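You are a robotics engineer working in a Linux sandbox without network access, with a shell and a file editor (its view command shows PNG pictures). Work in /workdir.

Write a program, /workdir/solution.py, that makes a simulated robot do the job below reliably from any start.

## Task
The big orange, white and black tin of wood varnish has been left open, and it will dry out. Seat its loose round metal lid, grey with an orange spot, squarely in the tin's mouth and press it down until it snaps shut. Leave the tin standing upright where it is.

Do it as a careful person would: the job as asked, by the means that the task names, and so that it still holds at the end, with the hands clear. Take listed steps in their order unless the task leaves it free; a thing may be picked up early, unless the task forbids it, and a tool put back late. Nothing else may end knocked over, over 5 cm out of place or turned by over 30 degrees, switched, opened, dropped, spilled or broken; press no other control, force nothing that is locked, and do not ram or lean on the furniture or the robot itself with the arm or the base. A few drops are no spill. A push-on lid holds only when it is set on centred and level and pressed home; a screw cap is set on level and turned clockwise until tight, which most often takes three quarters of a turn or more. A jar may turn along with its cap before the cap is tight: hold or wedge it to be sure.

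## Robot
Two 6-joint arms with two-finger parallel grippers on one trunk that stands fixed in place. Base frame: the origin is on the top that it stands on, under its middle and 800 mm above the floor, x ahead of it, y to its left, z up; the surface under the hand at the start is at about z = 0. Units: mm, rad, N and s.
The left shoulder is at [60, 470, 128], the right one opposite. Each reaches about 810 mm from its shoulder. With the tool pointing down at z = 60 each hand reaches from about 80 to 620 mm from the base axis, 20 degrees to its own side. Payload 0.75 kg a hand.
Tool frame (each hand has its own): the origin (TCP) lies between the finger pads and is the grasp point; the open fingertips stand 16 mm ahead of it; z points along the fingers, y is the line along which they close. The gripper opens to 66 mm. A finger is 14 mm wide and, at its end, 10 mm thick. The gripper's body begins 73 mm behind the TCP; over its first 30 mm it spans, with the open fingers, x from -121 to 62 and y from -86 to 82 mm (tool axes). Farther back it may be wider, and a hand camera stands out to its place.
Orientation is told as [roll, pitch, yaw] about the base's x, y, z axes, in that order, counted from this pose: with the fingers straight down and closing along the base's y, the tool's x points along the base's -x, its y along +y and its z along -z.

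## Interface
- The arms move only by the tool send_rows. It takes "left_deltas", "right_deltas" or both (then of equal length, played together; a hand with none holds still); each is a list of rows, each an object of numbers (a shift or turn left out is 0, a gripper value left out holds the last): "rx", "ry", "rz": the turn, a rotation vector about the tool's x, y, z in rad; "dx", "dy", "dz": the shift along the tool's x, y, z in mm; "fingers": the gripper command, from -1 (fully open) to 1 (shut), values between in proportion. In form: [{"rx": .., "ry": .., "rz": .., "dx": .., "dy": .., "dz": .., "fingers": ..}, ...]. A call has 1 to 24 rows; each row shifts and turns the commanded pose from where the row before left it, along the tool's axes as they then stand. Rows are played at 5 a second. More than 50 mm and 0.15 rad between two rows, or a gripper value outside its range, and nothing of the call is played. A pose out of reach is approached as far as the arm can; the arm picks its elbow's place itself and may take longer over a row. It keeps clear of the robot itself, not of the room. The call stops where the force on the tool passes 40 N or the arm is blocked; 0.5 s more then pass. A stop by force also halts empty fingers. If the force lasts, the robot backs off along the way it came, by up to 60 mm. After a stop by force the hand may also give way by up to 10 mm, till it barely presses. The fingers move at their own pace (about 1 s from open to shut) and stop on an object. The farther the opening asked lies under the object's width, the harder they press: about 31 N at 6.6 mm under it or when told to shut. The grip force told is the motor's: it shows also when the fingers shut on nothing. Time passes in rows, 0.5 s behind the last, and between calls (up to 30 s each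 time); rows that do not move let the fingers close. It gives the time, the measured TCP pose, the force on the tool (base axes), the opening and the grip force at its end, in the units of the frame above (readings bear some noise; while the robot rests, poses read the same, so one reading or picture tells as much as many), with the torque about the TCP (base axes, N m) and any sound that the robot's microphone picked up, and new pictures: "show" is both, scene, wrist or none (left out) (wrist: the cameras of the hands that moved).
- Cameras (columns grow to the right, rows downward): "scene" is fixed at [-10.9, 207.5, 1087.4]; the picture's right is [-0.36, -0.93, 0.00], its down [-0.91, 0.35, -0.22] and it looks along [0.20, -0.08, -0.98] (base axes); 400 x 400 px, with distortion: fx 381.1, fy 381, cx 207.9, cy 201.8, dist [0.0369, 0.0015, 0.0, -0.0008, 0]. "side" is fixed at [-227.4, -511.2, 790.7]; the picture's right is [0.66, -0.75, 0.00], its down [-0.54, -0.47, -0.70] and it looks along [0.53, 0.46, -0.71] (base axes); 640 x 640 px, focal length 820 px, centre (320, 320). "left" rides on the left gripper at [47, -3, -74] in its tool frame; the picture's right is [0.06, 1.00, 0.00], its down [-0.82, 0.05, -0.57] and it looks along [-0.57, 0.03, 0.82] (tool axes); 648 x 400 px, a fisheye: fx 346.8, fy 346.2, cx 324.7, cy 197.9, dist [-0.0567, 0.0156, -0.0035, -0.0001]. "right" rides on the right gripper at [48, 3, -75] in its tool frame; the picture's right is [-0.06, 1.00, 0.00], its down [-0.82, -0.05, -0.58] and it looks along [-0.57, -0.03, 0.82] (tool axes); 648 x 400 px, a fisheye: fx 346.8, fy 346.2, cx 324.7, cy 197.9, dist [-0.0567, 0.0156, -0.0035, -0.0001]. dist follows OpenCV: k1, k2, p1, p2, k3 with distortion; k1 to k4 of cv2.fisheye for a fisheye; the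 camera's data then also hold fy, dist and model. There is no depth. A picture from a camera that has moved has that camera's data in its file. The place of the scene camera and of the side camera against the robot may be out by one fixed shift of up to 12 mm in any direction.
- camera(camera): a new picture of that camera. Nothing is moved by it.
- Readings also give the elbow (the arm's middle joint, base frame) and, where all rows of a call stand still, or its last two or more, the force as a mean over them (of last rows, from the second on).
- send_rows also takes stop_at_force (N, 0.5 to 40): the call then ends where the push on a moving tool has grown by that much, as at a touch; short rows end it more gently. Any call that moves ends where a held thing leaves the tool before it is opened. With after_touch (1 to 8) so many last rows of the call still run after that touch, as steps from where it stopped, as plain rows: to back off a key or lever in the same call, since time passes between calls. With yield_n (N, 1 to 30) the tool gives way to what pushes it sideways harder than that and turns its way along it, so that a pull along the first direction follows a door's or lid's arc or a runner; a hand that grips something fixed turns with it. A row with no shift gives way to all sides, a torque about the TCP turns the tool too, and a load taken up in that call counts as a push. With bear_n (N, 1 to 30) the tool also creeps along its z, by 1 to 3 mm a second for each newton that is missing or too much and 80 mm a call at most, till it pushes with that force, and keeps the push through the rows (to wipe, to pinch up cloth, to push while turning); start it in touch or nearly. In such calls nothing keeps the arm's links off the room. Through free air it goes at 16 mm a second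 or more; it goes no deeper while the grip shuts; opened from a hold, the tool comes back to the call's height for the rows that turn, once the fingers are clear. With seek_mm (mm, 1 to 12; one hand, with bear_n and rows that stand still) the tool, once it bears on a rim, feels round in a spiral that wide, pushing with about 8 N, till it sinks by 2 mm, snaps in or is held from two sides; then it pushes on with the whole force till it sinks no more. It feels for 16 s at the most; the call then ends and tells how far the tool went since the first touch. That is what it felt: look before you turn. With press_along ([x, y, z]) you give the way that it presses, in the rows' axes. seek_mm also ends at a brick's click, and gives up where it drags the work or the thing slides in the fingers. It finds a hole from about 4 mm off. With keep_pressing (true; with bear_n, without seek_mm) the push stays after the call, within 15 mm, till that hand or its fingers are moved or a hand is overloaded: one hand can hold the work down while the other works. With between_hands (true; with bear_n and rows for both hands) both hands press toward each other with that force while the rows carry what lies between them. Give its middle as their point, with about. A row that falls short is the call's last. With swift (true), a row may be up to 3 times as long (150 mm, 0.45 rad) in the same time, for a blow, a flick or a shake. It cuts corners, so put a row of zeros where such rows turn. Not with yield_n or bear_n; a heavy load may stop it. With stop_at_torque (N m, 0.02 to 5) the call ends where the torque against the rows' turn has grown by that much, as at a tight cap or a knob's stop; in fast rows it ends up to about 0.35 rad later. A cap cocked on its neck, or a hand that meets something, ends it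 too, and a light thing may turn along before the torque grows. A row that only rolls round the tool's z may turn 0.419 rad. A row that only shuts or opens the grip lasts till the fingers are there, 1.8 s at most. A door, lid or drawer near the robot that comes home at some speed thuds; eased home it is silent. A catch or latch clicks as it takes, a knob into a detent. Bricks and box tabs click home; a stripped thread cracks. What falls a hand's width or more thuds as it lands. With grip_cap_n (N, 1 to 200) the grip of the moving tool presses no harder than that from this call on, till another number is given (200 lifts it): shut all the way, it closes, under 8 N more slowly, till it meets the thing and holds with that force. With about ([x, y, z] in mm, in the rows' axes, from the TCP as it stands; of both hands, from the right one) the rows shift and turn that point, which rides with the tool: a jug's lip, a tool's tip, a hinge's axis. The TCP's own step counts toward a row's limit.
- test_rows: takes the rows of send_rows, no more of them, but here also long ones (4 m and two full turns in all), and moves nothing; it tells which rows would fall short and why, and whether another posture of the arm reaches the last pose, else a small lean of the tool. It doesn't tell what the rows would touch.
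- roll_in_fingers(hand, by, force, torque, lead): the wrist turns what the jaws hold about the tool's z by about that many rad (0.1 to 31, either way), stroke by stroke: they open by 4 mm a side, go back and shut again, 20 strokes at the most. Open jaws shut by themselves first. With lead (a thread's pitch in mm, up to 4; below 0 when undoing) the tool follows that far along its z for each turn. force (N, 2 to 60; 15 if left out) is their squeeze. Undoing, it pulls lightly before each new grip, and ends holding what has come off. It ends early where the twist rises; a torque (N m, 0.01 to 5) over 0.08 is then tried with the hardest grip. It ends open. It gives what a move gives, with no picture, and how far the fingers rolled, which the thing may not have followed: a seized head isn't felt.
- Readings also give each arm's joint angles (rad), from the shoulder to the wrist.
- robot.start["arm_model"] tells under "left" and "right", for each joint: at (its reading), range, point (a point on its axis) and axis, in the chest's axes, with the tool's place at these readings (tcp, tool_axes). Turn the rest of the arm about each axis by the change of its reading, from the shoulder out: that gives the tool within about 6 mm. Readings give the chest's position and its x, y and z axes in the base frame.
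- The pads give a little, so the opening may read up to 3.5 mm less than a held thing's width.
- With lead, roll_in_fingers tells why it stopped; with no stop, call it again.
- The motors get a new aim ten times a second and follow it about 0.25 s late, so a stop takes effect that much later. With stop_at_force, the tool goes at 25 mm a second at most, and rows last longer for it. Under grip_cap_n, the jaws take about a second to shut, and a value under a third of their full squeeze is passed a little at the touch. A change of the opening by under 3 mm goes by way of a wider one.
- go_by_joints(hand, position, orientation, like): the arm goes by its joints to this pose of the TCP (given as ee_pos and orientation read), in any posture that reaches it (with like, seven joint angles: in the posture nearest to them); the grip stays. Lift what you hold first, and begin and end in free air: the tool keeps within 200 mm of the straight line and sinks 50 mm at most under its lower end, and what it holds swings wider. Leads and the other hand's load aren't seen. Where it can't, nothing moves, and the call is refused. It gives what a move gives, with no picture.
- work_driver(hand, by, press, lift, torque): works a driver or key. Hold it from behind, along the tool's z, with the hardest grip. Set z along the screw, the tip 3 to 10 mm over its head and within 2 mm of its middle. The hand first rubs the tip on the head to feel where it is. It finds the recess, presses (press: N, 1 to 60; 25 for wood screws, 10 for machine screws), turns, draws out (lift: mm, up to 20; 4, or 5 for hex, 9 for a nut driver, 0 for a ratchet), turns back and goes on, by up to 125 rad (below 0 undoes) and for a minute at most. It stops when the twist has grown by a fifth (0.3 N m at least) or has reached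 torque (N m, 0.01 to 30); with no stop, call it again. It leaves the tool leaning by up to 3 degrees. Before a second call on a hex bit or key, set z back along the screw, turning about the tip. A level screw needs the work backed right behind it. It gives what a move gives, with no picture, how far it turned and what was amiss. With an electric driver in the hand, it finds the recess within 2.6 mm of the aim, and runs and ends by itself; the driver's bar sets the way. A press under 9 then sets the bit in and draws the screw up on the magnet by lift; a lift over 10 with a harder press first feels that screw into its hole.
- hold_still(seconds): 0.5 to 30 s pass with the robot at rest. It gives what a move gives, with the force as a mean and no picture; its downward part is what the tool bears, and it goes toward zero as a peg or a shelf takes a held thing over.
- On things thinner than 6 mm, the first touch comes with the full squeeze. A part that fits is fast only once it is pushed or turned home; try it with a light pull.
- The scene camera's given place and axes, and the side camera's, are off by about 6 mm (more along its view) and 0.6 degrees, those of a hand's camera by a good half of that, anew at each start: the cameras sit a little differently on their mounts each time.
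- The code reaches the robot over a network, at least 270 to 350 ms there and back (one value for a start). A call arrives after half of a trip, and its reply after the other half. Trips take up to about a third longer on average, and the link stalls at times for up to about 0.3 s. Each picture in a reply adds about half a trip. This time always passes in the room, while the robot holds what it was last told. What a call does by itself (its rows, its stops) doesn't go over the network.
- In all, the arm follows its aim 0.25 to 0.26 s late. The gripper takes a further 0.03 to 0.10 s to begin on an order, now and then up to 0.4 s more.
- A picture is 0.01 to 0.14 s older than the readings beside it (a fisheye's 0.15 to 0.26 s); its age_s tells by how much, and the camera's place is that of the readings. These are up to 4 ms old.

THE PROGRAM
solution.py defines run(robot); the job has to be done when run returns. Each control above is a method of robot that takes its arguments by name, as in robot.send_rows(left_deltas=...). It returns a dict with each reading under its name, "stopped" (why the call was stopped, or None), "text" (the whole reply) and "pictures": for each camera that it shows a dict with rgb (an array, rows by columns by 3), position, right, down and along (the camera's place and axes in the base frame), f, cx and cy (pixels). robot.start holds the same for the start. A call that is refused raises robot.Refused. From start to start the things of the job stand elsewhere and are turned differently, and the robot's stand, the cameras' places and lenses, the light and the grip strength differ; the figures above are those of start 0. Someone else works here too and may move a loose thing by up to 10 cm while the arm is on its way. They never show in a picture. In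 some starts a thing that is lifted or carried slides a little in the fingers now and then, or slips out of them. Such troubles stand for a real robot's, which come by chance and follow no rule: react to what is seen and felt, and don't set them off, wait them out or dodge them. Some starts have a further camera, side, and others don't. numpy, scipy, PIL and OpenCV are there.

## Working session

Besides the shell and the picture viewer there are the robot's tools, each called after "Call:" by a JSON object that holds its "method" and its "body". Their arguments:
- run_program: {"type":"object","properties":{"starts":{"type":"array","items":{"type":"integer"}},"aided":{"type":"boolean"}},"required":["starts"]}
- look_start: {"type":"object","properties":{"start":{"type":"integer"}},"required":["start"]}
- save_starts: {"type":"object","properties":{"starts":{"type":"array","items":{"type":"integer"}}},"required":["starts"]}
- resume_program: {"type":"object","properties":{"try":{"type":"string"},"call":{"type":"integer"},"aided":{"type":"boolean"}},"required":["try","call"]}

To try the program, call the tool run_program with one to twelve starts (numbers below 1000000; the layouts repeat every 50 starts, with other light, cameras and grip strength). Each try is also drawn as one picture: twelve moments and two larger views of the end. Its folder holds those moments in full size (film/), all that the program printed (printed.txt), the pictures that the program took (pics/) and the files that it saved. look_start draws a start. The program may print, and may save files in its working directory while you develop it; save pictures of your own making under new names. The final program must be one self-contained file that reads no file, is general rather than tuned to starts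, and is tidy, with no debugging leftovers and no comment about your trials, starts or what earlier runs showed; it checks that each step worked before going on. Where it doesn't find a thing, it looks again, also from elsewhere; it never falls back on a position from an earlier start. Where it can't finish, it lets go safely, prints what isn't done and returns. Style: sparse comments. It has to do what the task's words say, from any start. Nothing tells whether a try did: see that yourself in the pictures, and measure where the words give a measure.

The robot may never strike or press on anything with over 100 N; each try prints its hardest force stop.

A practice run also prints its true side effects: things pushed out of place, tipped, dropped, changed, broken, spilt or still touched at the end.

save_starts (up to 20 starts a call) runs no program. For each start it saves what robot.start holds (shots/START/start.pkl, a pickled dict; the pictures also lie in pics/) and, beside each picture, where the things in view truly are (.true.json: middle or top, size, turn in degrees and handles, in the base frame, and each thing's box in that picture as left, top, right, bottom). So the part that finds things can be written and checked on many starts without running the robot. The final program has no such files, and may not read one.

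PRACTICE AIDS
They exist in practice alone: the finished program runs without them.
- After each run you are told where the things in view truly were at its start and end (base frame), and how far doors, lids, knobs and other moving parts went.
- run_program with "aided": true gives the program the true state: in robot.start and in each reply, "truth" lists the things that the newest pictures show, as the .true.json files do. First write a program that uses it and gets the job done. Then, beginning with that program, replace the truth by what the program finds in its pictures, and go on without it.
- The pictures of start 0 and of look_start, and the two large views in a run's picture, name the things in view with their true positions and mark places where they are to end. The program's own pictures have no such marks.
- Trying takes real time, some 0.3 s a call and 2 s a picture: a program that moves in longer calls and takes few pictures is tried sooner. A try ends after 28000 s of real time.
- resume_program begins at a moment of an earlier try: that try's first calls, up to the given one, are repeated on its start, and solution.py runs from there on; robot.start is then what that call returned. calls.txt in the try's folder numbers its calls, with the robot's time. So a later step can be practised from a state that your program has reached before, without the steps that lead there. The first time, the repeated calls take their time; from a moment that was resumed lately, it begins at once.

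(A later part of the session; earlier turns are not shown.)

Call:
{"method": "run_program", "body": {"starts": [0,7,33], "aided": true}}

```text
start 0: the program ran to its end; ended at 36 s after 16 calls; force stops 0; side effects: small paint tin/cap is still touched; picture: runs/016_start0/film.png
truly, at the start (base frame, mm): wood varnish tin middle [68.0, -165.0, 59.0], turned -134.0 degrees; plywood offcut middle [410.0, 495.0, 5.0], turned -145.0 degrees; model table middle [310.0, 325.0, 51.0], turned 172.0 degrees; plywood offcut middle [385.0, 550.0, 5.0], turned 160.0 degrees; paint mixing cup middle [260.0, 435.0, 23.0], turned 180.0 degrees; beeswax block middle [275.0, 540.0, 11.0], turned -85.0 degrees; battery charger middle [520.0, 550.0, 14.0], turned -90.0 degrees; model stool middle [480.0, 290.0, 38.0], turned -168.0 degrees; sanding block middle [425.0, 660.0, 15.0], turned -176.0 degrees; sponge middle [275.0, 655.0, 16.0]; battery charger cord middle [574.0, 642.0, 11.0]; battery charger plug middle [628.0, 665.0, 78.0], turned -90.0 degrees; charging lead middle [603.0, 310.0, 2.0]; blue art brush middle [430.0, 205.0, 5.0], turned -3.0 degrees; rinsing glass middle [265.0, 205.0, 46.0], turned 180.0 degrees; red art brush middle [425.0, 165.0, 5.0], turned 3.0 degrees
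truly, at the end (base frame, mm): wood varnish tin middle [55.0, -166.0, 59.0], turned -136.0 degrees; lid middle [178.0, -159.0, 77.0], turned 171.0 degrees; plywood offcut middle [410.0, 495.0, 5.0], turned -145.0 degrees; model table middle [310.0, 325.0, 51.0], turned 172.0 degrees; plywood offcut middle [385.0, 550.0, 5.0], turned 160.0 degrees; paint mixing cup middle [260.0, 435.0, 23.0], turned 180.0 degrees; beeswax block middle [275.0, 540.0, 11.0], turned -85.0 degrees; battery charger middle [520.0, 550.0, 14.0], turned -90.0 degrees; model stool middle [480.0, 290.0, 38.0], turned -168.0 degrees; lid of the green paint middle [270.0, 95.0, 45.0], turned 180.0 degrees; sanding block middle [425.0, 660.0, 15.0], turned -176.0 degrees; pot of green paint middle [270.0, 95.0, 24.0], turned 180.0 degrees; sponge middle [275.0, 655.0, 16.0]; lid of the blue paint middle [350.0, 95.0, 45.0], turned 180.0 degrees; pot of blue paint middle [350.0, 95.0, 24.0], turned 180.0 degrees; battery charger cord middle [574.0, 642.0, 11.0]
truly, parts that move: teach arm fore link turns from 0 (shut) to 100 (open) degrees: 0 at the start, 0 to 0 on the way, 0 at the end; teach arm hand turns from 0 (shut) to 110 (open) degrees: 0 at the start, 0 to 0 on the way, 0 at the end
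[  8.3 -11.9  -8.3] [-2.3  3.8] [-0.7  2.5  1.7]
pushed tilt 1 z 2.0 tin 1 lag [ 4.6  0.5 -1.8] 0.1 37.2
arc 30 tilt 33 z 30.0 tin 10 lag [ 6.1  1.5 -4.5] 0.1 37.4
foot 9.13385136266055
arc 60 tilt 66 z 48.0 tin 11 lag [ 0.7  1.4 -0.5] 0.0 38.0
r 98.8
top tilt 81 z 52.0 tin 11 lag [0.8 1.2 0. ] 0.1 38.0
r 96.2
let go tilt 56 z 44.0 tin 11 lag [ 1.3  2.2 -0.1] 0.1 38.0
in tilt 49 z 40.0 tin 11 lag [0.6 1.2 0. ] 0.1 38.0
shut tilt 47 z 39.0 tin 13 lag [-0.2  2.  -1.5] 31.1 2.4
lift tilt 49 z 77.0 tin 13 lag [1.9 1.9 0.2] 31.2 2.4

start 7: the program ran to its end; ended at 36 s after 17 calls; force stops 0; side effects: small paint tin/cap is still touched; picture: runs/016_start7/film.png
truly, at the start (base frame, mm): wood varnish tin middle [118.0, -207.0, 59.0], turned -39.0 degrees; sanding block middle [425.0, 510.0, 15.0], turned -176.0 degrees; plywood offcut middle [385.0, 400.0, 5.0], turned 160.0 degrees; sponge middle [275.0, 505.0, 16.0]; plywood offcut middle [410.0, 345.0, 5.0], turned -145.0 degrees; battery charger middle [520.0, 400.0, 14.0], turned -90.0 degrees; beeswax block middle [275.0, 390.0, 11.0], turned -85.0 degrees; battery charger plug middle [628.0, 515.0, 78.0], turned -90.0 degrees; battery charger cord middle [574.0, 492.0, 11.0]; paint mixing cup middle [260.0, 285.0, 23.0], turned -180.0 degrees; model table middle [310.0, 175.0, 51.0], turned 172.0 degrees; lid middle [200.0, -305.0, 2.0], turned 180.0 degrees; teach arm upper link middle [563.0, -242.0, 127.0], turned to -0.0 degrees (shut 0.0, open 60.0); model stool middle [480.0, 140.0, 38.0], turned -168.0 degrees; teach arm fore link middle [554.0, -267.0, 90.0], turned to 0.0 degrees (shut 0.0, open 100.0); lid of the green paint middle [270.0, -55.0, 45.0], turned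 180.0 degrees
truly, at the end (base frame, mm): wood varnish tin middle [103.0, -190.0, 59.0], turned -38.0 degrees; lid middle [184.0, -287.0, 82.0], turned -164.0 degrees; sanding block middle [425.0, 510.0, 15.0], turned -176.0 degrees; plywood offcut middle [385.0, 400.0, 5.0], turned 160.0 degrees; sponge middle [275.0, 505.0, 16.0]; plywood offcut middle [410.0, 345.0, 5.0], turned -145.0 degrees; battery charger middle [520.0, 400.0, 14.0], turned -90.0 degrees; beeswax block middle [275.0, 390.0, 11.0], turned -85.0 degrees; battery charger plug middle [628.0, 515.0, 78.0], turned -90.0 degrees; battery charger cord middle [574.0, 492.0, 11.0]; lid of the green paint middle [270.0, -55.0, 45.0], turned 180.0 degrees; pot of green paint middle [270.0, -55.0, 24.0], turned 180.0 degrees; lid of the blue paint middle [350.0, -55.0, 45.0], turned 180.0 degrees; paint mixing cup middle [260.0, 285.0, 23.0], turned -180.0 degrees; pot of blue paint middle [350.0, -55.0, 24.0], turned 180.0 degrees; model table middle [310.0, 175.0, 51.0], turned 172.0 degrees
truly, parts that move: teach arm upper link turns from 0 (shut) to 60 (open) degrees: -0 at the start, -0 to -0 on the way, -0 at the end; teach arm fore link turns from 0 (shut) to 100 (open) degrees: 0 at the start, 0 to 0 on the way, 0 at the end; teach arm hand turns from 0 (shut) to 110 (open) degrees: 0 at the start, 0 to 0 on the way, 0 at the end
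[-1.   4.7 -6.2] [-0.9 -0.6] [2.2 1.5 4. ]
pushed tilt 0 z 2.0 tin 3 lag [ 4.   0.5 -1.2] 0.1 37.2
arc 30 tilt 32 z 29.0 tin 11 lag [ 4.2  2.5 -3.7] 0.0 36.8
foot 11.527536260260007
arc 60 tilt 66 z 48.0 tin 13 lag [ 1.1  3.7 -4.7] 0.3 38.1
r 103.9
top tilt 84 z 52.0 tin 13 lag [ 1.8  2.3 -0.8] 0.8 38.1
r 102.5
let go tilt 61 z 46.0 tin 13 lag [ 2.2  2.1 -3.2] 0.1 38.0
in tilt 51 z 41.0 tin 13 lag [ 2.1  1.4 -0.5] 0.1 38.0
shut tilt 47 z 40.0 tin 23 lag [1.6 1.  0.3] 23.8 2.4
lift tilt 47 z 82.0 tin 23 lag [ 1.8  2.9 -2.2] 24.2 2.4

start 33: the program ran to its end; ended at 41 s after 18 calls; force stops 0; side effects: small paint tin/cap is still touched; picture: runs/016_start33/film.png
truly, at the start (base frame, mm): wood varnish tin middle [164.0, 40.0, 59.0], turned -1.0 degrees; lid of the blue paint middle [350.0, 145.0, 45.0], turned 180.0 degrees; lid of the green paint middle [270.0, 145.0, 45.0], turned 180.0 degrees; lid of the red paint middle [430.0, 145.0, 45.0], turned 180.0 degrees; pot of blue paint middle [350.0, 145.0, 24.0], turned 180.0 degrees; pot of green paint middle [270.0, 145.0, 24.0], turned 180.0 degrees; pot of red paint middle [430.0, 145.0, 24.0], turned 180.0 degrees; rinsing glass middle [265.0, 255.0, 46.0], turned 180.0 degrees; red art brush middle [425.0, 215.0, 5.0], turned 3.0 degrees; stirring stick middle [480.0, 95.0, 2.0], turned -4.0 degrees; blue art brush middle [430.0, 255.0, 5.0], turned -3.0 degrees; teach arm upper link middle [563.0, -42.0, 127.0], turned to -0.0 degrees (shut 0.0, open 60.0); teach arm fore link middle [554.0, -68.0, 90.0], turned to 0.0 degrees (shut 0.0, open 100.0); lid middle [200.0, -105.0, 2.0], turned 180.0 degrees; model table middle [310.0, 375.0, 51.0], turned 172.0 degrees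; model stool middle [480.0, 340.0, 38.0], turned -168.0 degrees
truly, at the end (base frame, mm): wood varnish tin middle [156.0, 67.0, 59.0], turned -7.0 degrees; lid middle [171.0, -63.0, 78.0], turned -168.0 degrees; model table middle [310.0, 375.0, 51.0], turned 172.0 degrees; lid of the green paint middle [270.0, 145.0, 45.0], turned 180.0 degrees; pot of green paint middle [270.0, 145.0, 24.0], turned 180.0 degrees; lid of the blue paint middle [350.0, 145.0, 45.0], turned 180.0 degrees; pot of blue paint middle [350.0, 145.0, 24.0], turned 180.0 degrees; paint mixing cup middle [260.0, 485.0, 23.0], turned 180.0 degrees; plywood offcut middle [410.0, 545.0, 5.0], turned -145.0 degrees; beeswax block middle [275.0, 590.0, 11.0], turned -85.0 degrees; model stool middle [480.0, 340.0, 38.0], turned -168.0 degrees; plywood offcut middle [385.0, 600.0, 5.0], turned 160.0 degrees; lid of the red paint middle [430.0, 145.0, 45.0], turned 180.0 degrees; pot of red paint middle [430.0, 145.0, 24.0], turned 180.0 degrees; stirring stick middle [480.0, 95.0, 2.0], turned -4.0 degrees; rinsing glass middle [265.0, 255.0, 46.0], turned 180.0 degrees
truly, parts that move: teach arm upper link turns from 0 (shut) to 60 (open) degrees: -0 at the start, -0 to -0 on the way, -0 at the end; teach arm fore link turns from 0 (shut) to 100 (open) degrees: 0 at the start, 0 to 0 on the way, 0 at the end; teach arm hand turns from 0 (shut) to 110 (open) degrees: 0 at the start, 0 to 0 on the way, 0 at the end; teach arm swivel turns from 0 (shut) to -45 (open) degrees: -0 at the start, -0 to -0 on the way, -0 at the end
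[0.8 4.5 1.4] [ 2.5 -1.9] [-0.5  2.   1.2]
pushed tilt 0 z 2.0 tin 2 lag [ 4.9  1.8 -0.8] 0.0 36.6
arc 30 tilt 29 z 27.0 tin 18 lag [2.3 2.2 1.5] 0.1 37.3
foot 16.527960854916586
arc 60 tilt 62 z 46.0 tin 20 lag [-0.4  1.2  0.1] 0.0 37.9
r 101.1
top tilt 87 z 52.0 tin 20 lag [0.3 1.  1.2] 0.1 37.9
r 97.4
let go tilt 57 z 45.0 tin 20 lag [-0.6  0.3 -0.4] 0.0 37.9
in tilt 48 z 40.0 tin 20 lag [-1.9  2.2 -0.8] 0.0 37.9
shut tilt 47 z 39.0 tin 28 lag [-0.8  2.5  0.1] 33.2 2.6
lift tilt 47 z 78.0 tin 28 lag [ 0.2  0.7 -0.2] 32.8 2.6
```

```bash
cd /workdir; ls; ls dev src runs | head -120
```

```text
dev
pics
runs
shots
solution.py
src
start0
dev:
base.py
common.py
e1.py
e10.py
e11.py
e12.py
e2.py
e3.py
e4.py
e5.py
e6.py
e7.py
e8.py
e9.py
fit.py
kin.py
mk.sh
s1.py
scene0.png
scene1.png
sh.py
side0.png
side1.png
survey.py
t1.py
t2.py
t3.py
t4.py
t5.py
t6.py
v.png
x.py

runs:
004_start0
005_start10
005_start43
005_start48
005_start6
006_start6
007_start6
008_start7
009_start3
010_start3
011_start3
012_start0
012_start12
012_start3
012_start33
013_start12
013_start133
013_start3
014_start0
014_start3
014_start33
014_start7
015_start0
015_start33
015_start7
016_start0
016_start33
016_start7

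src:
a_geo.py
b_arm.py
```

```bash
cd /workdir; cat src/a_geo.py src/b_arm.py
```

```text
import cv2
import numpy as np
from scipy.optimize import least_squares
from scipy.spatial.transform import Rotation

UP = np.array([0.0, 0.0, 1.0])
TIN_R, TIN_H = 53.0, 117.0
LID_R, LID_T = 52.0, 4.0
SPOT_R = 16.1
TIP_X, TIP_Z = 3.5, 17.0
MAX_OPEN = 66.0


def unit(v):
    v = np.asarray(v, float)
    return v / np.linalg.norm(v)


def flat(v):
    return np.array([v[0], v[1], 0.0])


def heading(angle):
    return np.array([np.cos(angle), np.sin(angle), 0.0])


def turn(vector):
    return Rotation.from_rotvec(vector).as_matrix()


def turn_of(R):
    return Rotation.from_matrix(R).as_rotvec()


def frame(z, x):
    z = unit(z)
    x = unit(np.asarray(x, float) - z * np.dot(x, z))
    return np.column_stack([x, np.cross(z, x), z])


def tipped(direction, degrees):
    """Straight down, swung toward a level direction."""
    a = np.radians(degrees)
    return direction * np.sin(a) - UP * np.cos(a)


class Arm:
    """One arm: its kinematics, and moves that allow for the lag of its joints."""

    PLAY = np.array([3.5, 17.5, 9.0, 4.0, 5.0, 4.5]) / 1000
    LOW = np.array([-2.9, -1.5, -1.65, -2.95, 0.2, -2.95])
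    HIGH = np.array([2.9, 1.35, 1.25, 2.95, 2.14, 2.95])
    FLANGE = np.array([[0.0, 0, 1], [0, 1, 0], [-1, 0, 0]])

    def __init__(self, robot, side):
        self.robot, self.side, self.reply = robot, side, robot.start
        model = robot.start["arm_model"][side]
        joints = np.array(model["point"])
        self.shoulder = joints[1] + robot.start["chest position"]
        self.upper = np.linalg.norm(joints[3] - joints[1])
        self.fore = np.linalg.norm(joints[5] - joints[3])
        self.hand = np.linalg.norm(model["tcp"] - joints[5])
        self.bias = np.zeros(6)
        self.width = MAX_OPEN
        self.heard = ""
        self.anchor()

    def anchor(self):
        self.sent = self.pose()
        self.aim = self.ik(*self.sent)
        self.slack = np.zeros(6)

    def read(self, name):
        return self.reply[f"{self.side}_{name}"]

    def pose(self):
        R = Rotation.from_euler("xyz", self.read("orientation")).as_matrix()
        return np.array(self.read("ee_pos"), float), R @ np.diag([-1.0, 1, -1])

    def goal(self):
        return self.fk(self.aim)

    def links(self, q):
        swing = turn([0, 0, q[0]])
        elbow = self.shoulder + swing @ turn([0, q[1], 0])[:, 2] * self.upper
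        fore = swing @ turn([0, q[1] + q[2], 0])
        R = fore @ Rotation.from_euler("XYX", q[3:]).as_matrix() @ self.FLANGE
        return elbow, elbow + fore[:, 0] * self.fore, R

    def fk(self, q):
        _, wrist, R = self.links(q)
        return wrist + R[:, 2] * self.hand, R

    def ik(self, p, R):
        a, b = self.upper, self.fore
        w = p - R[:, 2] * self.hand - self.shoulder
        d = np.clip(np.linalg.norm(w), 20, a + b - 0.01)
        q0 = np.arctan2(w[1], w[0])
        q1 = np.arctan2(np.hypot(w[0], w[1]), w[2]) - np.arccos((a * a + d * d - b * b) / (2 * a * d))
        q2 = np.arcsin((a * a + b * b - d * d) / (2 * a * b))
        G = (turn([0, 0, q0]) @ turn([0, q1 + q2, 0])).T @ R @ self.FLANGE.T
        bend = np.arccos(np.clip(G[0, 0], -1, 1))
        return np.array([q0, q1, q2, np.arctan2(G[1, 0], -G[2, 0]), bend, np.arctan2(G[0, 1], G[0, 2])])

    def margin(self, q):
        return min((q - self.LOW).min(), (self.HIGH - q).min())

    def rows_to(self, p, R):
        q = self.ik(p, R)
        self.slack = np.clip(self.slack + (q - self.aim) / 0.0005, -1, 1)
        self.aim = q
        p, R = self.fk(q + self.PLAY * self.slack + self.bias)
        p0, R0 = self.sent
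        spin = turn_of(R0.T @ R)
        n = int(max(np.linalg.norm(p - p0) / 49, np.linalg.norm(spin) / 0.148)) + 1
        self.sent = p, R
        rows = []
        for k in range(n):
            step = np.r_[(R0 @ turn(spin * k / n)).T @ (p - p0) / n, spin / n]
            rows.append(dict(zip(("dx", "dy", "dz", "rx", "ry", "rz"), map(float, step))))
        return rows

    def follow(self, poses, width=None, wait=0, touching=False, **options):
        """Plays poses, one a row. Returns False if the call was stopped."""
        rows = [row for p, R in poses for row in self.rows_to(p, R)]
        rows += [{"dx": 0.0} for _ in range(wait)]
        if width is not None:
            self.width = width
            rows[0]["fingers"] = float(1 - 2 * width / MAX_OPEN)
        show = options.pop("show", None)
        self.heard = ""
        while rows:
            part, rows = rows[:24], rows[24:]
            if show and not rows:
                options["show"] = show
            self.reply = self.robot.send_rows(**{f"{self.side}_deltas": part}, **options)
            self.heard += str(self.reply.get("heard") or "")
            if self.reply["stopped"]:
                self.anchor()
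                return False
        if poses and not touching:
            self.bias += 0.7 * np.clip(self.aim - self.ik(*self.pose()), -0.02, 0.02)
        return True

    def line(self, p, R=None, step=30.0, start=None):
        p0, R0 = start or self.goal()
        spin = turn_of(R0.T @ (R0 if R is None else R))
        n = int(max(np.linalg.norm(p - p0) / step, np.linalg.norm(spin) / min(0.12, step / 100))) + 1
        return [(p0 + (p - p0) * k / n, R0 @ turn(spin * k / n)) for k in range(1, n + 1)]

    def move(self, p, R=None, step=30.0, **options):
        return self.follow(self.line(np.asarray(p, float), R, step), **options)

    def shift(self, by, step=30.0, **options):
        return self.move(self.goal()[0] + by, None, step, **options)

    def grip(self, width, **options):
        rows = int(abs(width - self.read("opening")) / 13) + 3
        return self.follow([], width=width, wait=rows, **options)

    def lag(self):
        return self.goal()[0] - self.pose()[0]

    def give(self):
        """How far the tool sinks behind its goal for each newton that it presses down with."""
        elbow, wrist, _ = self.links(self.aim)
        p = self.goal()[0]
        levers = [np.linalg.norm(flat(p - joint)) for joint in (self.shoulder, elbow, wrist)]
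        return float(np.square(levers) @ (1 / np.array([265e3, 227e3, 37e3])))

    def touch_down(self, reach):
        """Sinks in short steps until the tool rests on something, and makes that its goal."""
        before, enough = self.lag()[2], np.clip(3.5 * self.give(), 1.2, 2.6)
        for _ in range(int(reach / (0.8 * enough))):
            self.shift(-UP * 0.8 * enough, touching=True)
            if self.reply["stopped"] or before - self.lag()[2] > enough:
                self.aim = self.ik(self.pose()[0], self.goal()[1])
                return True
        return False
```

```bash
cd /workdir; cat dev/x.py dev/fit.py dev/e12.py dev/common.py dev/mk.sh
```

```text
import pickle
np.set_printoptions(precision=1, suppress=True, linewidth=200)
R0 = np.diag([-1., 1., -1.])
def rpy(o): return Rotation.from_euler('xyz', o).as_matrix() @ R0
rv=turn
class Spy:
    def __init__(s,r): s.r=r; s.start=r.start; s.Refused=r.Refused; s.log=[r.start]; s.tags={}
    def __getattr__(s,n):
        def f(*a,**k):
            rep=getattr(s.r,n)(*a,**k); s.log.append(rep)
            if rep.get('stopped'): print('STOP',rep['time_s'],rep['stopped'][:120])
            return rep
        return f
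    def thing(s,name):
        for rep in s.log[::-1]:
            for t in (rep.get('truth') or []):
                if t['name']==name: return t
    def at(s,name): return np.array(s.thing(name)['centre'])
    def tag(s,t): s.tags[t]=len(s.log)-1
    def dump(s): pickle.dump((s.log,s.tags),open('log.pkl','wb'))
def park(robot):
    L=Arm(robot,'left'); p,R=L.pose()
    if p[1]<400: L.move([p[0],p[1],300]); L.move([330,470,300],rpy([0,0,0]))
def rays(p,uv):
    uv=np.atleast_2d(np.array(uv,float)); K=np.array([[p['f'],0,p['cx']],[0,p.get('fy',p['f']),p['cy']],[0,0,1.]])
    if p.get('model')=='fisheye': xy=cv2.fisheye.undistortPoints(uv[:,None],K,np.array(p['dist'],float))[:,0]
    else: xy=cv2.undistortPoints(uv[:,None],K,np.array(p.get('dist',[0]*5),float))[:,0]
    d=xy[:,:1]*p['right']+xy[:,1:]*p['down']+np.array(p['along'])
    return d/np.linalg.norm(d,axis=1,keepdims=True)
def spot(p,guess,n=(0,0,1),r=16.5):
    "lid top centre in the read frame, from the orange spot"
    n=np.array(n,float); hsv=cv2.cvtColor(cv2.GaussianBlur(p['rgb'],(3,3),0),cv2.COLOR_RGB2HSV)
    m=((hsv[...,0]>5)&(hsv[...,0]<25)&(hsv[...,1]>85)&(hsv[...,2]>40)).astype(np.uint8)
    best=None; C=np.array(p['position'])
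    F=frame(n,[1,0.1,0.2])
    for c in cv2.findContours(m,cv2.RETR_EXTERNAL,cv2.CHAIN_APPROX_NONE)[0]:
        if len(c)<40: continue
        d=rays(p,c[:,0]); P=C+d*(((np.array(guess)-C)@n)/(d@n))[:,None]; q=P@F[:,:2]
        s=np.linalg.lstsq(np.c_[2*q,np.ones(len(q))],(q**2).sum(1),rcond=None)[0]; rr=np.sqrt(s[2]+s[0]**2+s[1]**2)
        e=np.std(np.linalg.norm(q-s[:2],axis=1)); cen=F[:,:2]@s[:2]+n*(np.array(guess)@n)
        if 12<rr<21 and e<1.2 and np.linalg.norm(cen-guess)<45 and (best is None or e<best[0]): best=(e,C+(cen-C)*r/(rr+0.15))
    return None if best is None else best[1]
from scipy.optimize import least_squares
def project(p,P):
    P=np.atleast_2d(np.array(P,float))-np.array(p['position'])
    x,y,z=P@np.array(p['right']),P@np.array(p['down']),P@np.array(p['along'])
    d=p.get('dist')
    if p.get('model')=='fisheye':
        r=np.hypot(x,y)+1e-9;t=np.arctan2(r,z)
        td=t*(1+d[0]*t**2+d[1]*t**4+d[2]*t**6+d[3]*t**8)
        u,v=x/r*td,y/r*td
    else:
        u,v=x/z,y/z
        if d is not None:
            r2=u*u+v*v;k=1+d[0]*r2+d[1]*r2**2+d[4]*r2**3
            u,v=u*k+2*d[2]*u*v+d[3]*(r2+2*u*u),v*k+d[2]*(r2+2*v*v)+2*d[3]*u*v
    return np.stack([p['f']*u+p['cx'],p.get('fy',p['f'])*v+p['cy']],1)
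def samp(im,uv):
    uv=uv.astype(np.float32)
    return cv2.remap(im,uv[...,0],uv[...,1],cv2.INTER_LINEAR,borderMode=cv2.BORDER_REPLICATE)
def fit_circles(p,model,c,n,widths=(10,6,4,3,2),tilt_sd=0.05,M=120,draw=None):
    rgb=cv2.GaussianBlur(p['rgb'].astype(np.float32),(0,0),0.7)
    lum=np.log(rgb.mean(2)+15); org=(rgb[...,0]-rgb[...,2])/300
    dark=cv2.dilate((rgb.mean(2)<38).astype(np.float32),np.ones((7,7)))
    F=frame(n,[1,.1,.2]); a=np.linspace(0,2*np.pi,M,endpoint=False)
    x=np.r_[c,0,0]
    def pts(x,r,h,da=0):
        G=F@rv([x[3],x[4],0]); return project(p,x[:3]+np.stack([r*np.cos(a+da),r*np.sin(a+da),h+0*a],1)@G.T)
    H,W=lum.shape
    for w in widths:
        obs=[]
        for r,h,kind in model:
            uv=pts(x,r,h); t=pts(x,r,h,.01)-uv; t/=np.linalg.norm(t,axis=1,keepdims=True); nn=np.c_[t[:,1],-t[:,0]]
            nn*=np.sign(((pts(x,r+1,h)-uv)*nn).sum(1))[:,None]
            s=np.arange(-w-1,w+1.01,.25); Q=uv[:,None]+nn[:,None]*s[None,:,None]
            v=samp(org if kind=='spot' else lum,Q); g=v[:,:-8]-v[:,8:]
            if kind!='spot': g=np.abs(g)
            sc=g*np.exp(-.5*(s[4:-4]/w)**2); k=sc.argmax(1); o=s[4:-4][k]; gm=g[np.arange(M),k]
            q=uv+nn*o[:,None]
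            ok=(gm>(0.03 if kind=='spot' else 0.06))&(q[:,0]>3)&(q[:,0]<W-4)&(q[:,1]>3)&(q[:,1]<H-4)&(samp(dark,q[None])[0]<.5)
            obs.append((q,nn,ok,2. if kind=='spot' else 1.))
        def res(x):
            return np.concatenate([(((pts(x,r,h)-q)*nn).sum(1)*wt)[ok] for (r,h,_),(q,nn,ok,wt) in zip(model,obs)]+[x[3:]/tilt_sd])
        x=least_squares(res,x,loss='cauchy',f_scale=max(.7,w/4),x_scale=[1,1,1,.01,.01]).x
    if draw is not None:
        for (r,h,_),(q,nn,ok,wt) in zip(model,obs):
            for u in pts(x,r,h)[ok]: draw[int(round(np.clip(u[1],0,H-1))),int(round(np.clip(u[0],0,W-1)))]=(0,255,0)
    e=res(x)[:-2]
    return x[:3],(F@rv([x[3],x[4],0]))[:,2],np.median(np.abs(e)),[int(o[2].sum()) for o in obs]
def corners(p,sgn,T,R,w):
    g=cv2.GaussianBlur(np.log(p['rgb'].astype(np.float32).mean(2)+10),(0,0),0.7)
    A,B=project(p,T+np.array([[8.5,sgn*w/2,16],[-1.5,sgn*w/2,16]])@R.T)
    O,I=project(p,T+np.array([[8.5,sgn*(w/2+3.2),13],[-2.5,sgn*w/2,4]])@R.T)
    segs=[(O+(O-A)*.3,A),(A,B),(B,I)]
    t=np.linspace(.2,.9,12)[:,None]
    P=[];N=[]
    for a,b in segs:
        d=unit(b-a); n=np.array([d[1],-d[0]])*(-sgn); P.append(a+(b-a)*t); N.append(n)
    best=(-9,)
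    dx,dy=np.meshgrid(np.arange(-22,23.),np.arange(-25,26.)); D=np.c_[dx.ravel(),dy.ravel()]
    sc=0
    for q,n in zip(P,N):
        Q=D[:,None]+q[None]
        sc=sc+np.clip(samp(g,Q+n*2)-samp(g,Q-n*2),-1,.6).mean(1)
    d=D[sc.argmax()]
    lines=[]
    for q,n in zip(P,N):
        s=np.arange(-4,4.01,.25); v=samp(g,(q+d)[:,None]+n*s[None,:,None]); v=np.exp(v); gr=np.clip(v[:,4:]-v[:,:-4],0,None)**3
        o=(gr*s[2:-2]).sum(1)/(gr.sum(1)+1e-9); e=q+d+n*o[:,None]
        vx,vy,x0,y0=cv2.fitLine(e.astype(np.float32),cv2.DIST_HUBER,0,.01,.01).ravel()
        lines.append(np.cross([x0,y0,1],[x0+vx,y0+vy,1]))
    X=[np.cross(lines[0],lines[1]),np.cross(lines[1],lines[2])]
    return np.array([x[:2]/x[2] for x in X]),sc.max(),lines

def calib(p,T,R,w):
    (l,sl,_),(r,sr,_)=corners(p,-1,T,R,w),corners(p,1,T,R,w)
    d=rays(p,np.r_[l,r])@R; X=np.array([[8.7,-w/2,17],[-1.6,-w/2,17],[8.7,w/2,17],[-1.6,w/2,17]])
    A=np.eye(3)-d[:,:,None]*d[:,None,:]
    C=np.linalg.solve(A.sum(0),np.einsum('nij,nj->i',A,X))
    return C-R.T@(p['position']-T),min(sl,sr)
def fixed(rep,h,delta):
    p=dict(rep['pictures'][h]); p['position']=p['position']+rpy(rep[h+'_orientation'])@delta; return p
def lidfit(p,guess,n=(0,0,1)):
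    s=spot(p,guess,n,r=16.1)
    if s is None: return None,None
    s,n,e,k=fit_circles(p,[(16.1,0,"spot")],s,n,tilt_sd=.2,widths=(4,2,2)); return s,n
def run(robot):
    b=robot=Spy(robot); h='right'; park(robot); A=Arm(robot,h); Z=UP; TIN='wood varnish tin'
    delta,q=calib(robot.start['pictures'][h],*A.pose(),66)
    tin=b.at(TIN)
    A.move([tin[0]+100,tin[1]-50,260],rpy([0,0,0]),show='wrist')
    c=b.at('lid')+[0,0,1]
    u=flat(tin-c); D=np.linalg.norm(u); u/=D; v=np.cross(Z,u)
    w=38; tip=np.array([3.5,w/2+8.3,17]); A0=-4
    def RR(al,N=Z):
        uu=unit(u-N*(u@N)); al=np.radians(al); z=uu*np.sin(al)-N*np.cos(al); n=uu*np.cos(al)+N*np.sin(al)
        return frame(z,np.cross(n,z))
    R=RR(A0); a=c-u*64
    A.move(a+Z*130-R@tip,R,width=w)
    A.move(a+Z*35-R@tip,R,wait=2,show='wrist')
    s,N=lidfit(fixed(A.reply,h,delta),c); print(s-c,np.degrees(N[:2]),A.lag())
    R=RR(A0,N); a=s-u*62; a[2]=s[2]-(a-s)[:2]@N[:2]/N[2]-1
    A.move(a+Z*5-R@tip,R,step=10)
    A.touch_down(20)
    def TP(): T,Rm=A.pose(); return T+Rm@tip
    def rep_(tag):
        t=b.thing('lid'); tn=b.at(TIN); b.tag(tag)
        print(tag,'tilt',t['tilt'],'z',t['centre'][2],'tin %.0f'%np.linalg.norm((tn-tin)[:2]),'lag',np.array([u,v,Z])@A.lag(),A.read('finger_force'),A.read('opening'))
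    a0=s+u*(D-104-52-1.5); a0[2]=TP()[2]
    A.move(a0+u*7-R@tip,step=4,touching=True,show='wrist'); rep_('pushed')
    def at(t,al,foot,r,tp=tip):
        t=np.radians(t); Rk=rv(-v*np.radians(al-A0))@R
        return foot-u*r*np.cos(t)+Z*r*np.sin(t)-Rk@tp,Rk
    T=[0,2,15,30,45,60]; AL=[-4,-4,-4,-4,5,25]; EX=[7,9,14,18,19,19]; PRE=[0,0,0,0,1,2]
    for k0,k1,n in ((0,3,12),(3,5,12)):
        P=[]
        for x in np.linspace(k0,k1,n+1)[1:]:
            t,al,ex,pre=[np.interp(x,range(len(T)),y) for y in (T,AL,EX,PRE)]
            P.append(at(t,al,a0+u*(104+ex),104-pre))
        A.follow(P,touching=True,show='wrist'); rep_(f'arc {T[k1]}')
        if b.thing('lid')['tilt']<2: return b.dump()
        if k0==0: p=TP(); foot=a0+u*((p-a0)@u+np.sqrt(104**2-(p-a0)[2]**2)); print('foot',(foot-a0)@u-104)
    foot=foot+u*1.5
    r=np.linalg.norm(TP()-foot); print('r %.1f'%r)
    A.follow([at(t,al,foot,r-2.5) for t,al in zip(np.linspace(60,82,9)[1:],np.linspace(25,46,9)[1:])],touching=True,show='wrist'); rep_('top')
    print('r %.1f'%np.linalg.norm(TP()-foot))
    mid=np.array([3.5,0,17]); p,Rk=A.goal(); m=p+Rk@mid-foot; tm=np.degrees(np.arctan2(m[2],-m@u))
    A.move(*at(tm,48,foot,r-1,mid),step=4,touching=True,wait=2,show='wrist'); rep_('let go')
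    low=np.array([3.5,-w/2,17])
    A.move(*at(48,44,foot,r-22,low),step=5,touching=True,show='wrist'); rep_('in')
    A.move(*at(48,42,foot,r-22,mid),step=5,width=0,wait=4,touching=True,show='wrist'); rep_('shut')
    A.shift(Z*40-u*30,step=8,show='wrist',wait=2); rep_('lift')
    b.dump()
import pickle,json,glob,os,numpy as np,cv2
from PIL import Image
def load(i):
    s=pickle.load(open(f'/workdir/shots/{i}/start.pkl','rb'))
    th={}
    for f in glob.glob(f'/workdir/shots/{i}/pics/*.true.json'):
        for t in json.load(open(f))['things']: th[t['name']]=t
    return s,th
def proj(p,P):
    P=np.atleast_2d(np.array(P,float))-np.array(p['position'])
    x,y,z=P@np.array(p['right']),P@np.array(p['down']),P@np.array(p['along'])
    m=p.get('model');d=p.get('dist')
    if m=='fisheye':
        r=np.hypot(x,y)+1e-9;t=np.arctan2(r,z)
        td=t*(1+d[0]*t**2+d[1]*t**4+d[2]*t**6+d[3]*t**8)
        u,v=x/r*td,y/r*td
    else:
        u,v=x/z,y/z
        if d is not None:
            r2=u*u+v*v;k=1+d[0]*r2+d[1]*r2**2+d[4]*r2**3
            u,v=u*k+2*d[2]*u*v+d[3]*(r2+2*u*u),v*k+d[2]*(r2+2*v*v)+2*d[3]*u*v
    return np.stack([p['f']*u+p['cx'],p.get('fy',p['f'])*v+p['cy']],1)
def sheet(ims,cols,path):
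    h=max(i.shape[0] for i in ims);w=max(i.shape[1] for i in ims)
    rows=(len(ims)+cols-1)//cols
    S=np.zeros((rows*h,cols*w,3),np.uint8)
    for k,i in enumerate(ims):
        S[k//cols*h:k//cols*h+i.shape[0],k%cols*w:k%cols*w+i.shape[1]]=i
    Image.fromarray(S).save(path)
def label(im,t):
    im=np.ascontiguousarray(im)
    cv2.putText(im,str(t),(3,14),0,0.5,(0,0,0),3);cv2.putText(im,str(t),(3,14),0,0.5,(255,255,0),1)
    return im
def crop(p,P,mm,size):
    uv=proj(p,P)[0];d=np.linalg.norm(np.array(P)-p['position']);r=mm*p['f']/d
    s=size/(2*r)
    M=np.array([[s,0,size/2-uv[0]*s],[0,s,size/2-uv[1]*s]])
    return cv2.warpAffine(p['rgb'],M,(size,size),flags=cv2.INTER_CUBIC)
def ortho(p,c,half,res,n=None):
    g=np.arange(-half,half,res)+res/2
    X,Y=np.meshgrid(g,g)
    P=np.array(c,float)+np.stack([X.ravel(),-Y.ravel(),0*X.ravel()],1)
    uv=proj(p,P).astype(np.float32).reshape(len(g),len(g),2)
    return cv2.remap(p['rgb'],uv[...,0],uv[...,1],cv2.INTER_CUBIC)
#!/bin/bash
cd /workdir/dev; cat "$@" > /workdir/solution.py
```

```bash
cd /workdir; cat dev/sh.py; ls runs/016_start0 runs/016_start0/pics; cat runs/016_start0/printed.txt; cat shots/0/pics/000_scene.true.json | head -60; cat dev/e3.py
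```

```text
import sys
from common import *
# usage: sh.py out cols scale files...
out,cols,sc=sys.argv[1],int(sys.argv[2]),float(sys.argv[3])
ims=[]
for f in sys.argv[4:]:
    im=np.array(Image.open(f).convert('RGB'))
    if sc!=1: im=cv2.resize(im,None,fx=sc,fy=sc,interpolation=cv2.INTER_CUBIC if sc>1 else cv2.INTER_AREA)
    ims.append(label(im,'/'.join(f.split('/')[-3::2])[:-4]))
sheet(ims,cols,out)
runs/016_start0:
calls.txt
film
film.png
log.pkl
pics
printed.txt
solution.py

runs/016_start0/pics:
000_left.json
000_left.png
000_right.json
000_right.png
000_scene.json
000_scene.png
000_side.json
000_side.png
001_right.json
001_right.png
004_right.json
004_right.png
011_right.json
011_right.png
012_right.json
012_right.png
014_right.json
014_right.png
015_right.json
015_right.png
017_right.json
017_right.png
018_right.json
018_right.png
019_right.json
019_right.png
021_right.json
021_right.png
[  8.3 -11.9  -8.3] [-2.3  3.8] [-0.7  2.5  1.7]
pushed tilt 1 z 2.0 tin 1 lag [ 4.6  0.5 -1.8] 0.1 37.2
arc 30 tilt 33 z 30.0 tin 10 lag [ 6.1  1.5 -4.5] 0.1 37.4
foot 9.13385136266055
arc 60 tilt 66 z 48.0 tin 11 lag [ 0.7  1.4 -0.5] 0.0 38.0
r 98.8
top tilt 81 z 52.0 tin 11 lag [0.8 1.2 0. ] 0.1 38.0
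r 96.2
let go tilt 56 z 44.0 tin 11 lag [ 1.3  2.2 -0.1] 0.1 38.0
in tilt 49 z 40.0 tin 11 lag [0.6 1.2 0. ] 0.1 38.0
shut tilt 47 z 39.0 tin 13 lag [-0.2  2.  -1.5] 31.1 2.4
lift tilt 49 z 77.0 tin 13 lag [1.9 1.9 0.2] 31.2 2.4
{"time_s": 0.0, "things": [{"name": "wood varnish tin", "centre": [68.0, -165.0, 59.0], "size": [106.0, 106.0, 117.0], "yaw": -134.0, "tilt": 0, "foot_top_z": [0.0, 117.0], "box": [296, 186, 349, 233]}, {"name": "plywood offcut", "centre": [410.0, 495.0, 5.0], "size": [50.0, 22.0, 10.0], "yaw": -145.0, "tilt": 0, "foot_top_z": [0.0, 10.0], "box": [49, 178, 69, 193]}, {"name": "model table", "centre": [310.0, 325.0, 51.0], "size": [118.0, 82.0, 101.0], "yaw": 172.0, "tilt": 0, "foot_top_z": [0.0, 101.0], "box": [100, 165, 143, 218]}, {"name": "plywood offcut", "centre": [385.0, 550.0, 5.0], "size": [36.0, 16.0, 10.0], "yaw": 160.0, "tilt": 0, "foot_top_z": [0.0, 10.0], "box": [38, 194, 47, 207]}, {"name": "paint mixing cup", "centre": [260.0, 435.0, 23.0], "size": [61.0, 59.0, 46.0], "yaw": 180.0, "tilt": 0, "foot_top_z": [0.0, 46.0], "box": [79, 213, 103, 235]}, {"name": "beeswax block", "centre": [275.0, 540.0, 11.0], "size": [70.0, 45.0, 22.0], "yaw": -85.0, "tilt": 0, "foot_top_z": [0.0, 22.0], "box": [41, 222, 72, 246]}, {"name": "battery charger", "centre": [520.0, 550.0, 14.0], "size": [85.0, 46.0, 28.0], "yaw": -90.0, "tilt": 0, "foot_top_z": [0.0, 28.0], "box": [31, 148, 46, 165]}, {"name": "model stool", "centre": [480.0, 290.0, 38.0], "size": [62.0, 62.0, 75.0], "yaw": -168.0, "tilt": 0, "foot_top_z": [0.0, 75.0], "box": [99, 118, 132, 153]}, {"name": "sanding block", "centre": [425.0, 660.0, 15.0], "size": [110.0, 62.0, 30.0], "yaw": -176.0, "tilt": 0, "foot_top_z": [0.0, 30.0]}, {"name": "sponge", "centre": [275.0, 655.0, 16.0], "corners":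 [[297.0, 606.0, 3.0], [313.0, 694.0, 3.0], [254.0, 704.0, 17.0], [238.0, 616.0, 29.0]], "top_z": 32.0, "box": [-1, 238, 6, 250]}, {"name": "battery charger cord", "centre": [574.0, 642.0, 11.0], "corners": [[520.0, 592.0, 12.0], [618.0, 664.0, 34.0], [615.0, 666.0, 13.0], [520.0, 592.0, 12.0]], "top_z": 48.0}, {"name": "battery charger plug", "centre": [628.0, 665.0, 78.0], "size": [36.0, 40.0, 43.0], "yaw": -90.0, "tilt": 90, "foot_top_z": [58.0, 98.0]}, {"name": "charging lead", "centre": [603.0, 310.0, 2.0], "corners": [[635.0, 91.0, 4.0], [635.0, 91.0, 4.0], [638.0, 471.0, 2.0], [520.0, 507.0, 11.0]], "top_z": 11.0, "box": [44, 75, 165, 145]}, {"name": "blue art brush", "centre": [430.0, 205.0, 5.0], "size": [225.0, 9.0, 10.0], "yaw": -3.0, "tilt": 0, "foot_top_z": [0.0, 10.0], "box": [141, 112, 162, 177]}, {"name": "rinsing glass", "centre": [265.0, 205.0, 46.0], "size": [80.0, 78.0, 92.0], "yaw": 180.0, "tilt": 0, "foot_top_z": [0.0, 92.0], "box": [153, 174, 183, 208]}, {"name": "red art brush", "centre": [425.0, 165.0, 5.0], "size": [225.0, 9.0, 10.0], "yaw": 3.0, "tilt": 0, "foot_top_z": [0.0, 10.0], "box": [150, 111, 180, 177]}]}def run(robot):
    b=Bot(robot); h='right'
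    tin=np.array(b.thing('wood varnish tin')['centre']); c=np.array(b.thing('lid')['centre'])+[0,0,2]
    u=tin-c; u[2]=0; D=np.linalg.norm(u); u/=D
    R=frame([0,0,-1],-u if u[0]>0 else u)
    b.move(h,[*c[:2],220],R)
    rep=b.move(h,np.array([*c[:2],160])+R[:,0]*10,R,show='wrist',still=2)
    s=spot(rep['pictures'][h],c); print('spot',s,s-c)
    off=s-c; tin=tin+off; c=s
    z=c[2]+16-12
    a=c-u*65
    b.move(h,[*a[:2],160]); b.move(h,[*a[:2],z],still=2,show='wrist'); print(L(b))
    for k in [25,10,10,10,5,4,3,3,3,3]:
        a=a+u*k
        b.move(h,[*a[:2],z],step=5,still=1,show='wrist',tag=f'push {(tin-a)@u:.0f}'); print(L(b))
    a=a-u*15
    b.move(h,[*a[:2],z]); b.move(h,[*a[:2],170]);b.move(h,[*tin[:2],170],show='wrist');  print(L(b))
    b.move(h,[*tin[:2],150],f=1,n=6)
    for F in (5,10,20,30):
        rep=b.move(h,b.cmd[h][0]-[0,0,20],step=3,stop_at_force=F,tag=f'press {F}',show='wrist'); print(L(b))
    print(rep['text'])
    b.move(h,[*tin[:2],180],show='both'); print(L(b))
    b.dump()
```

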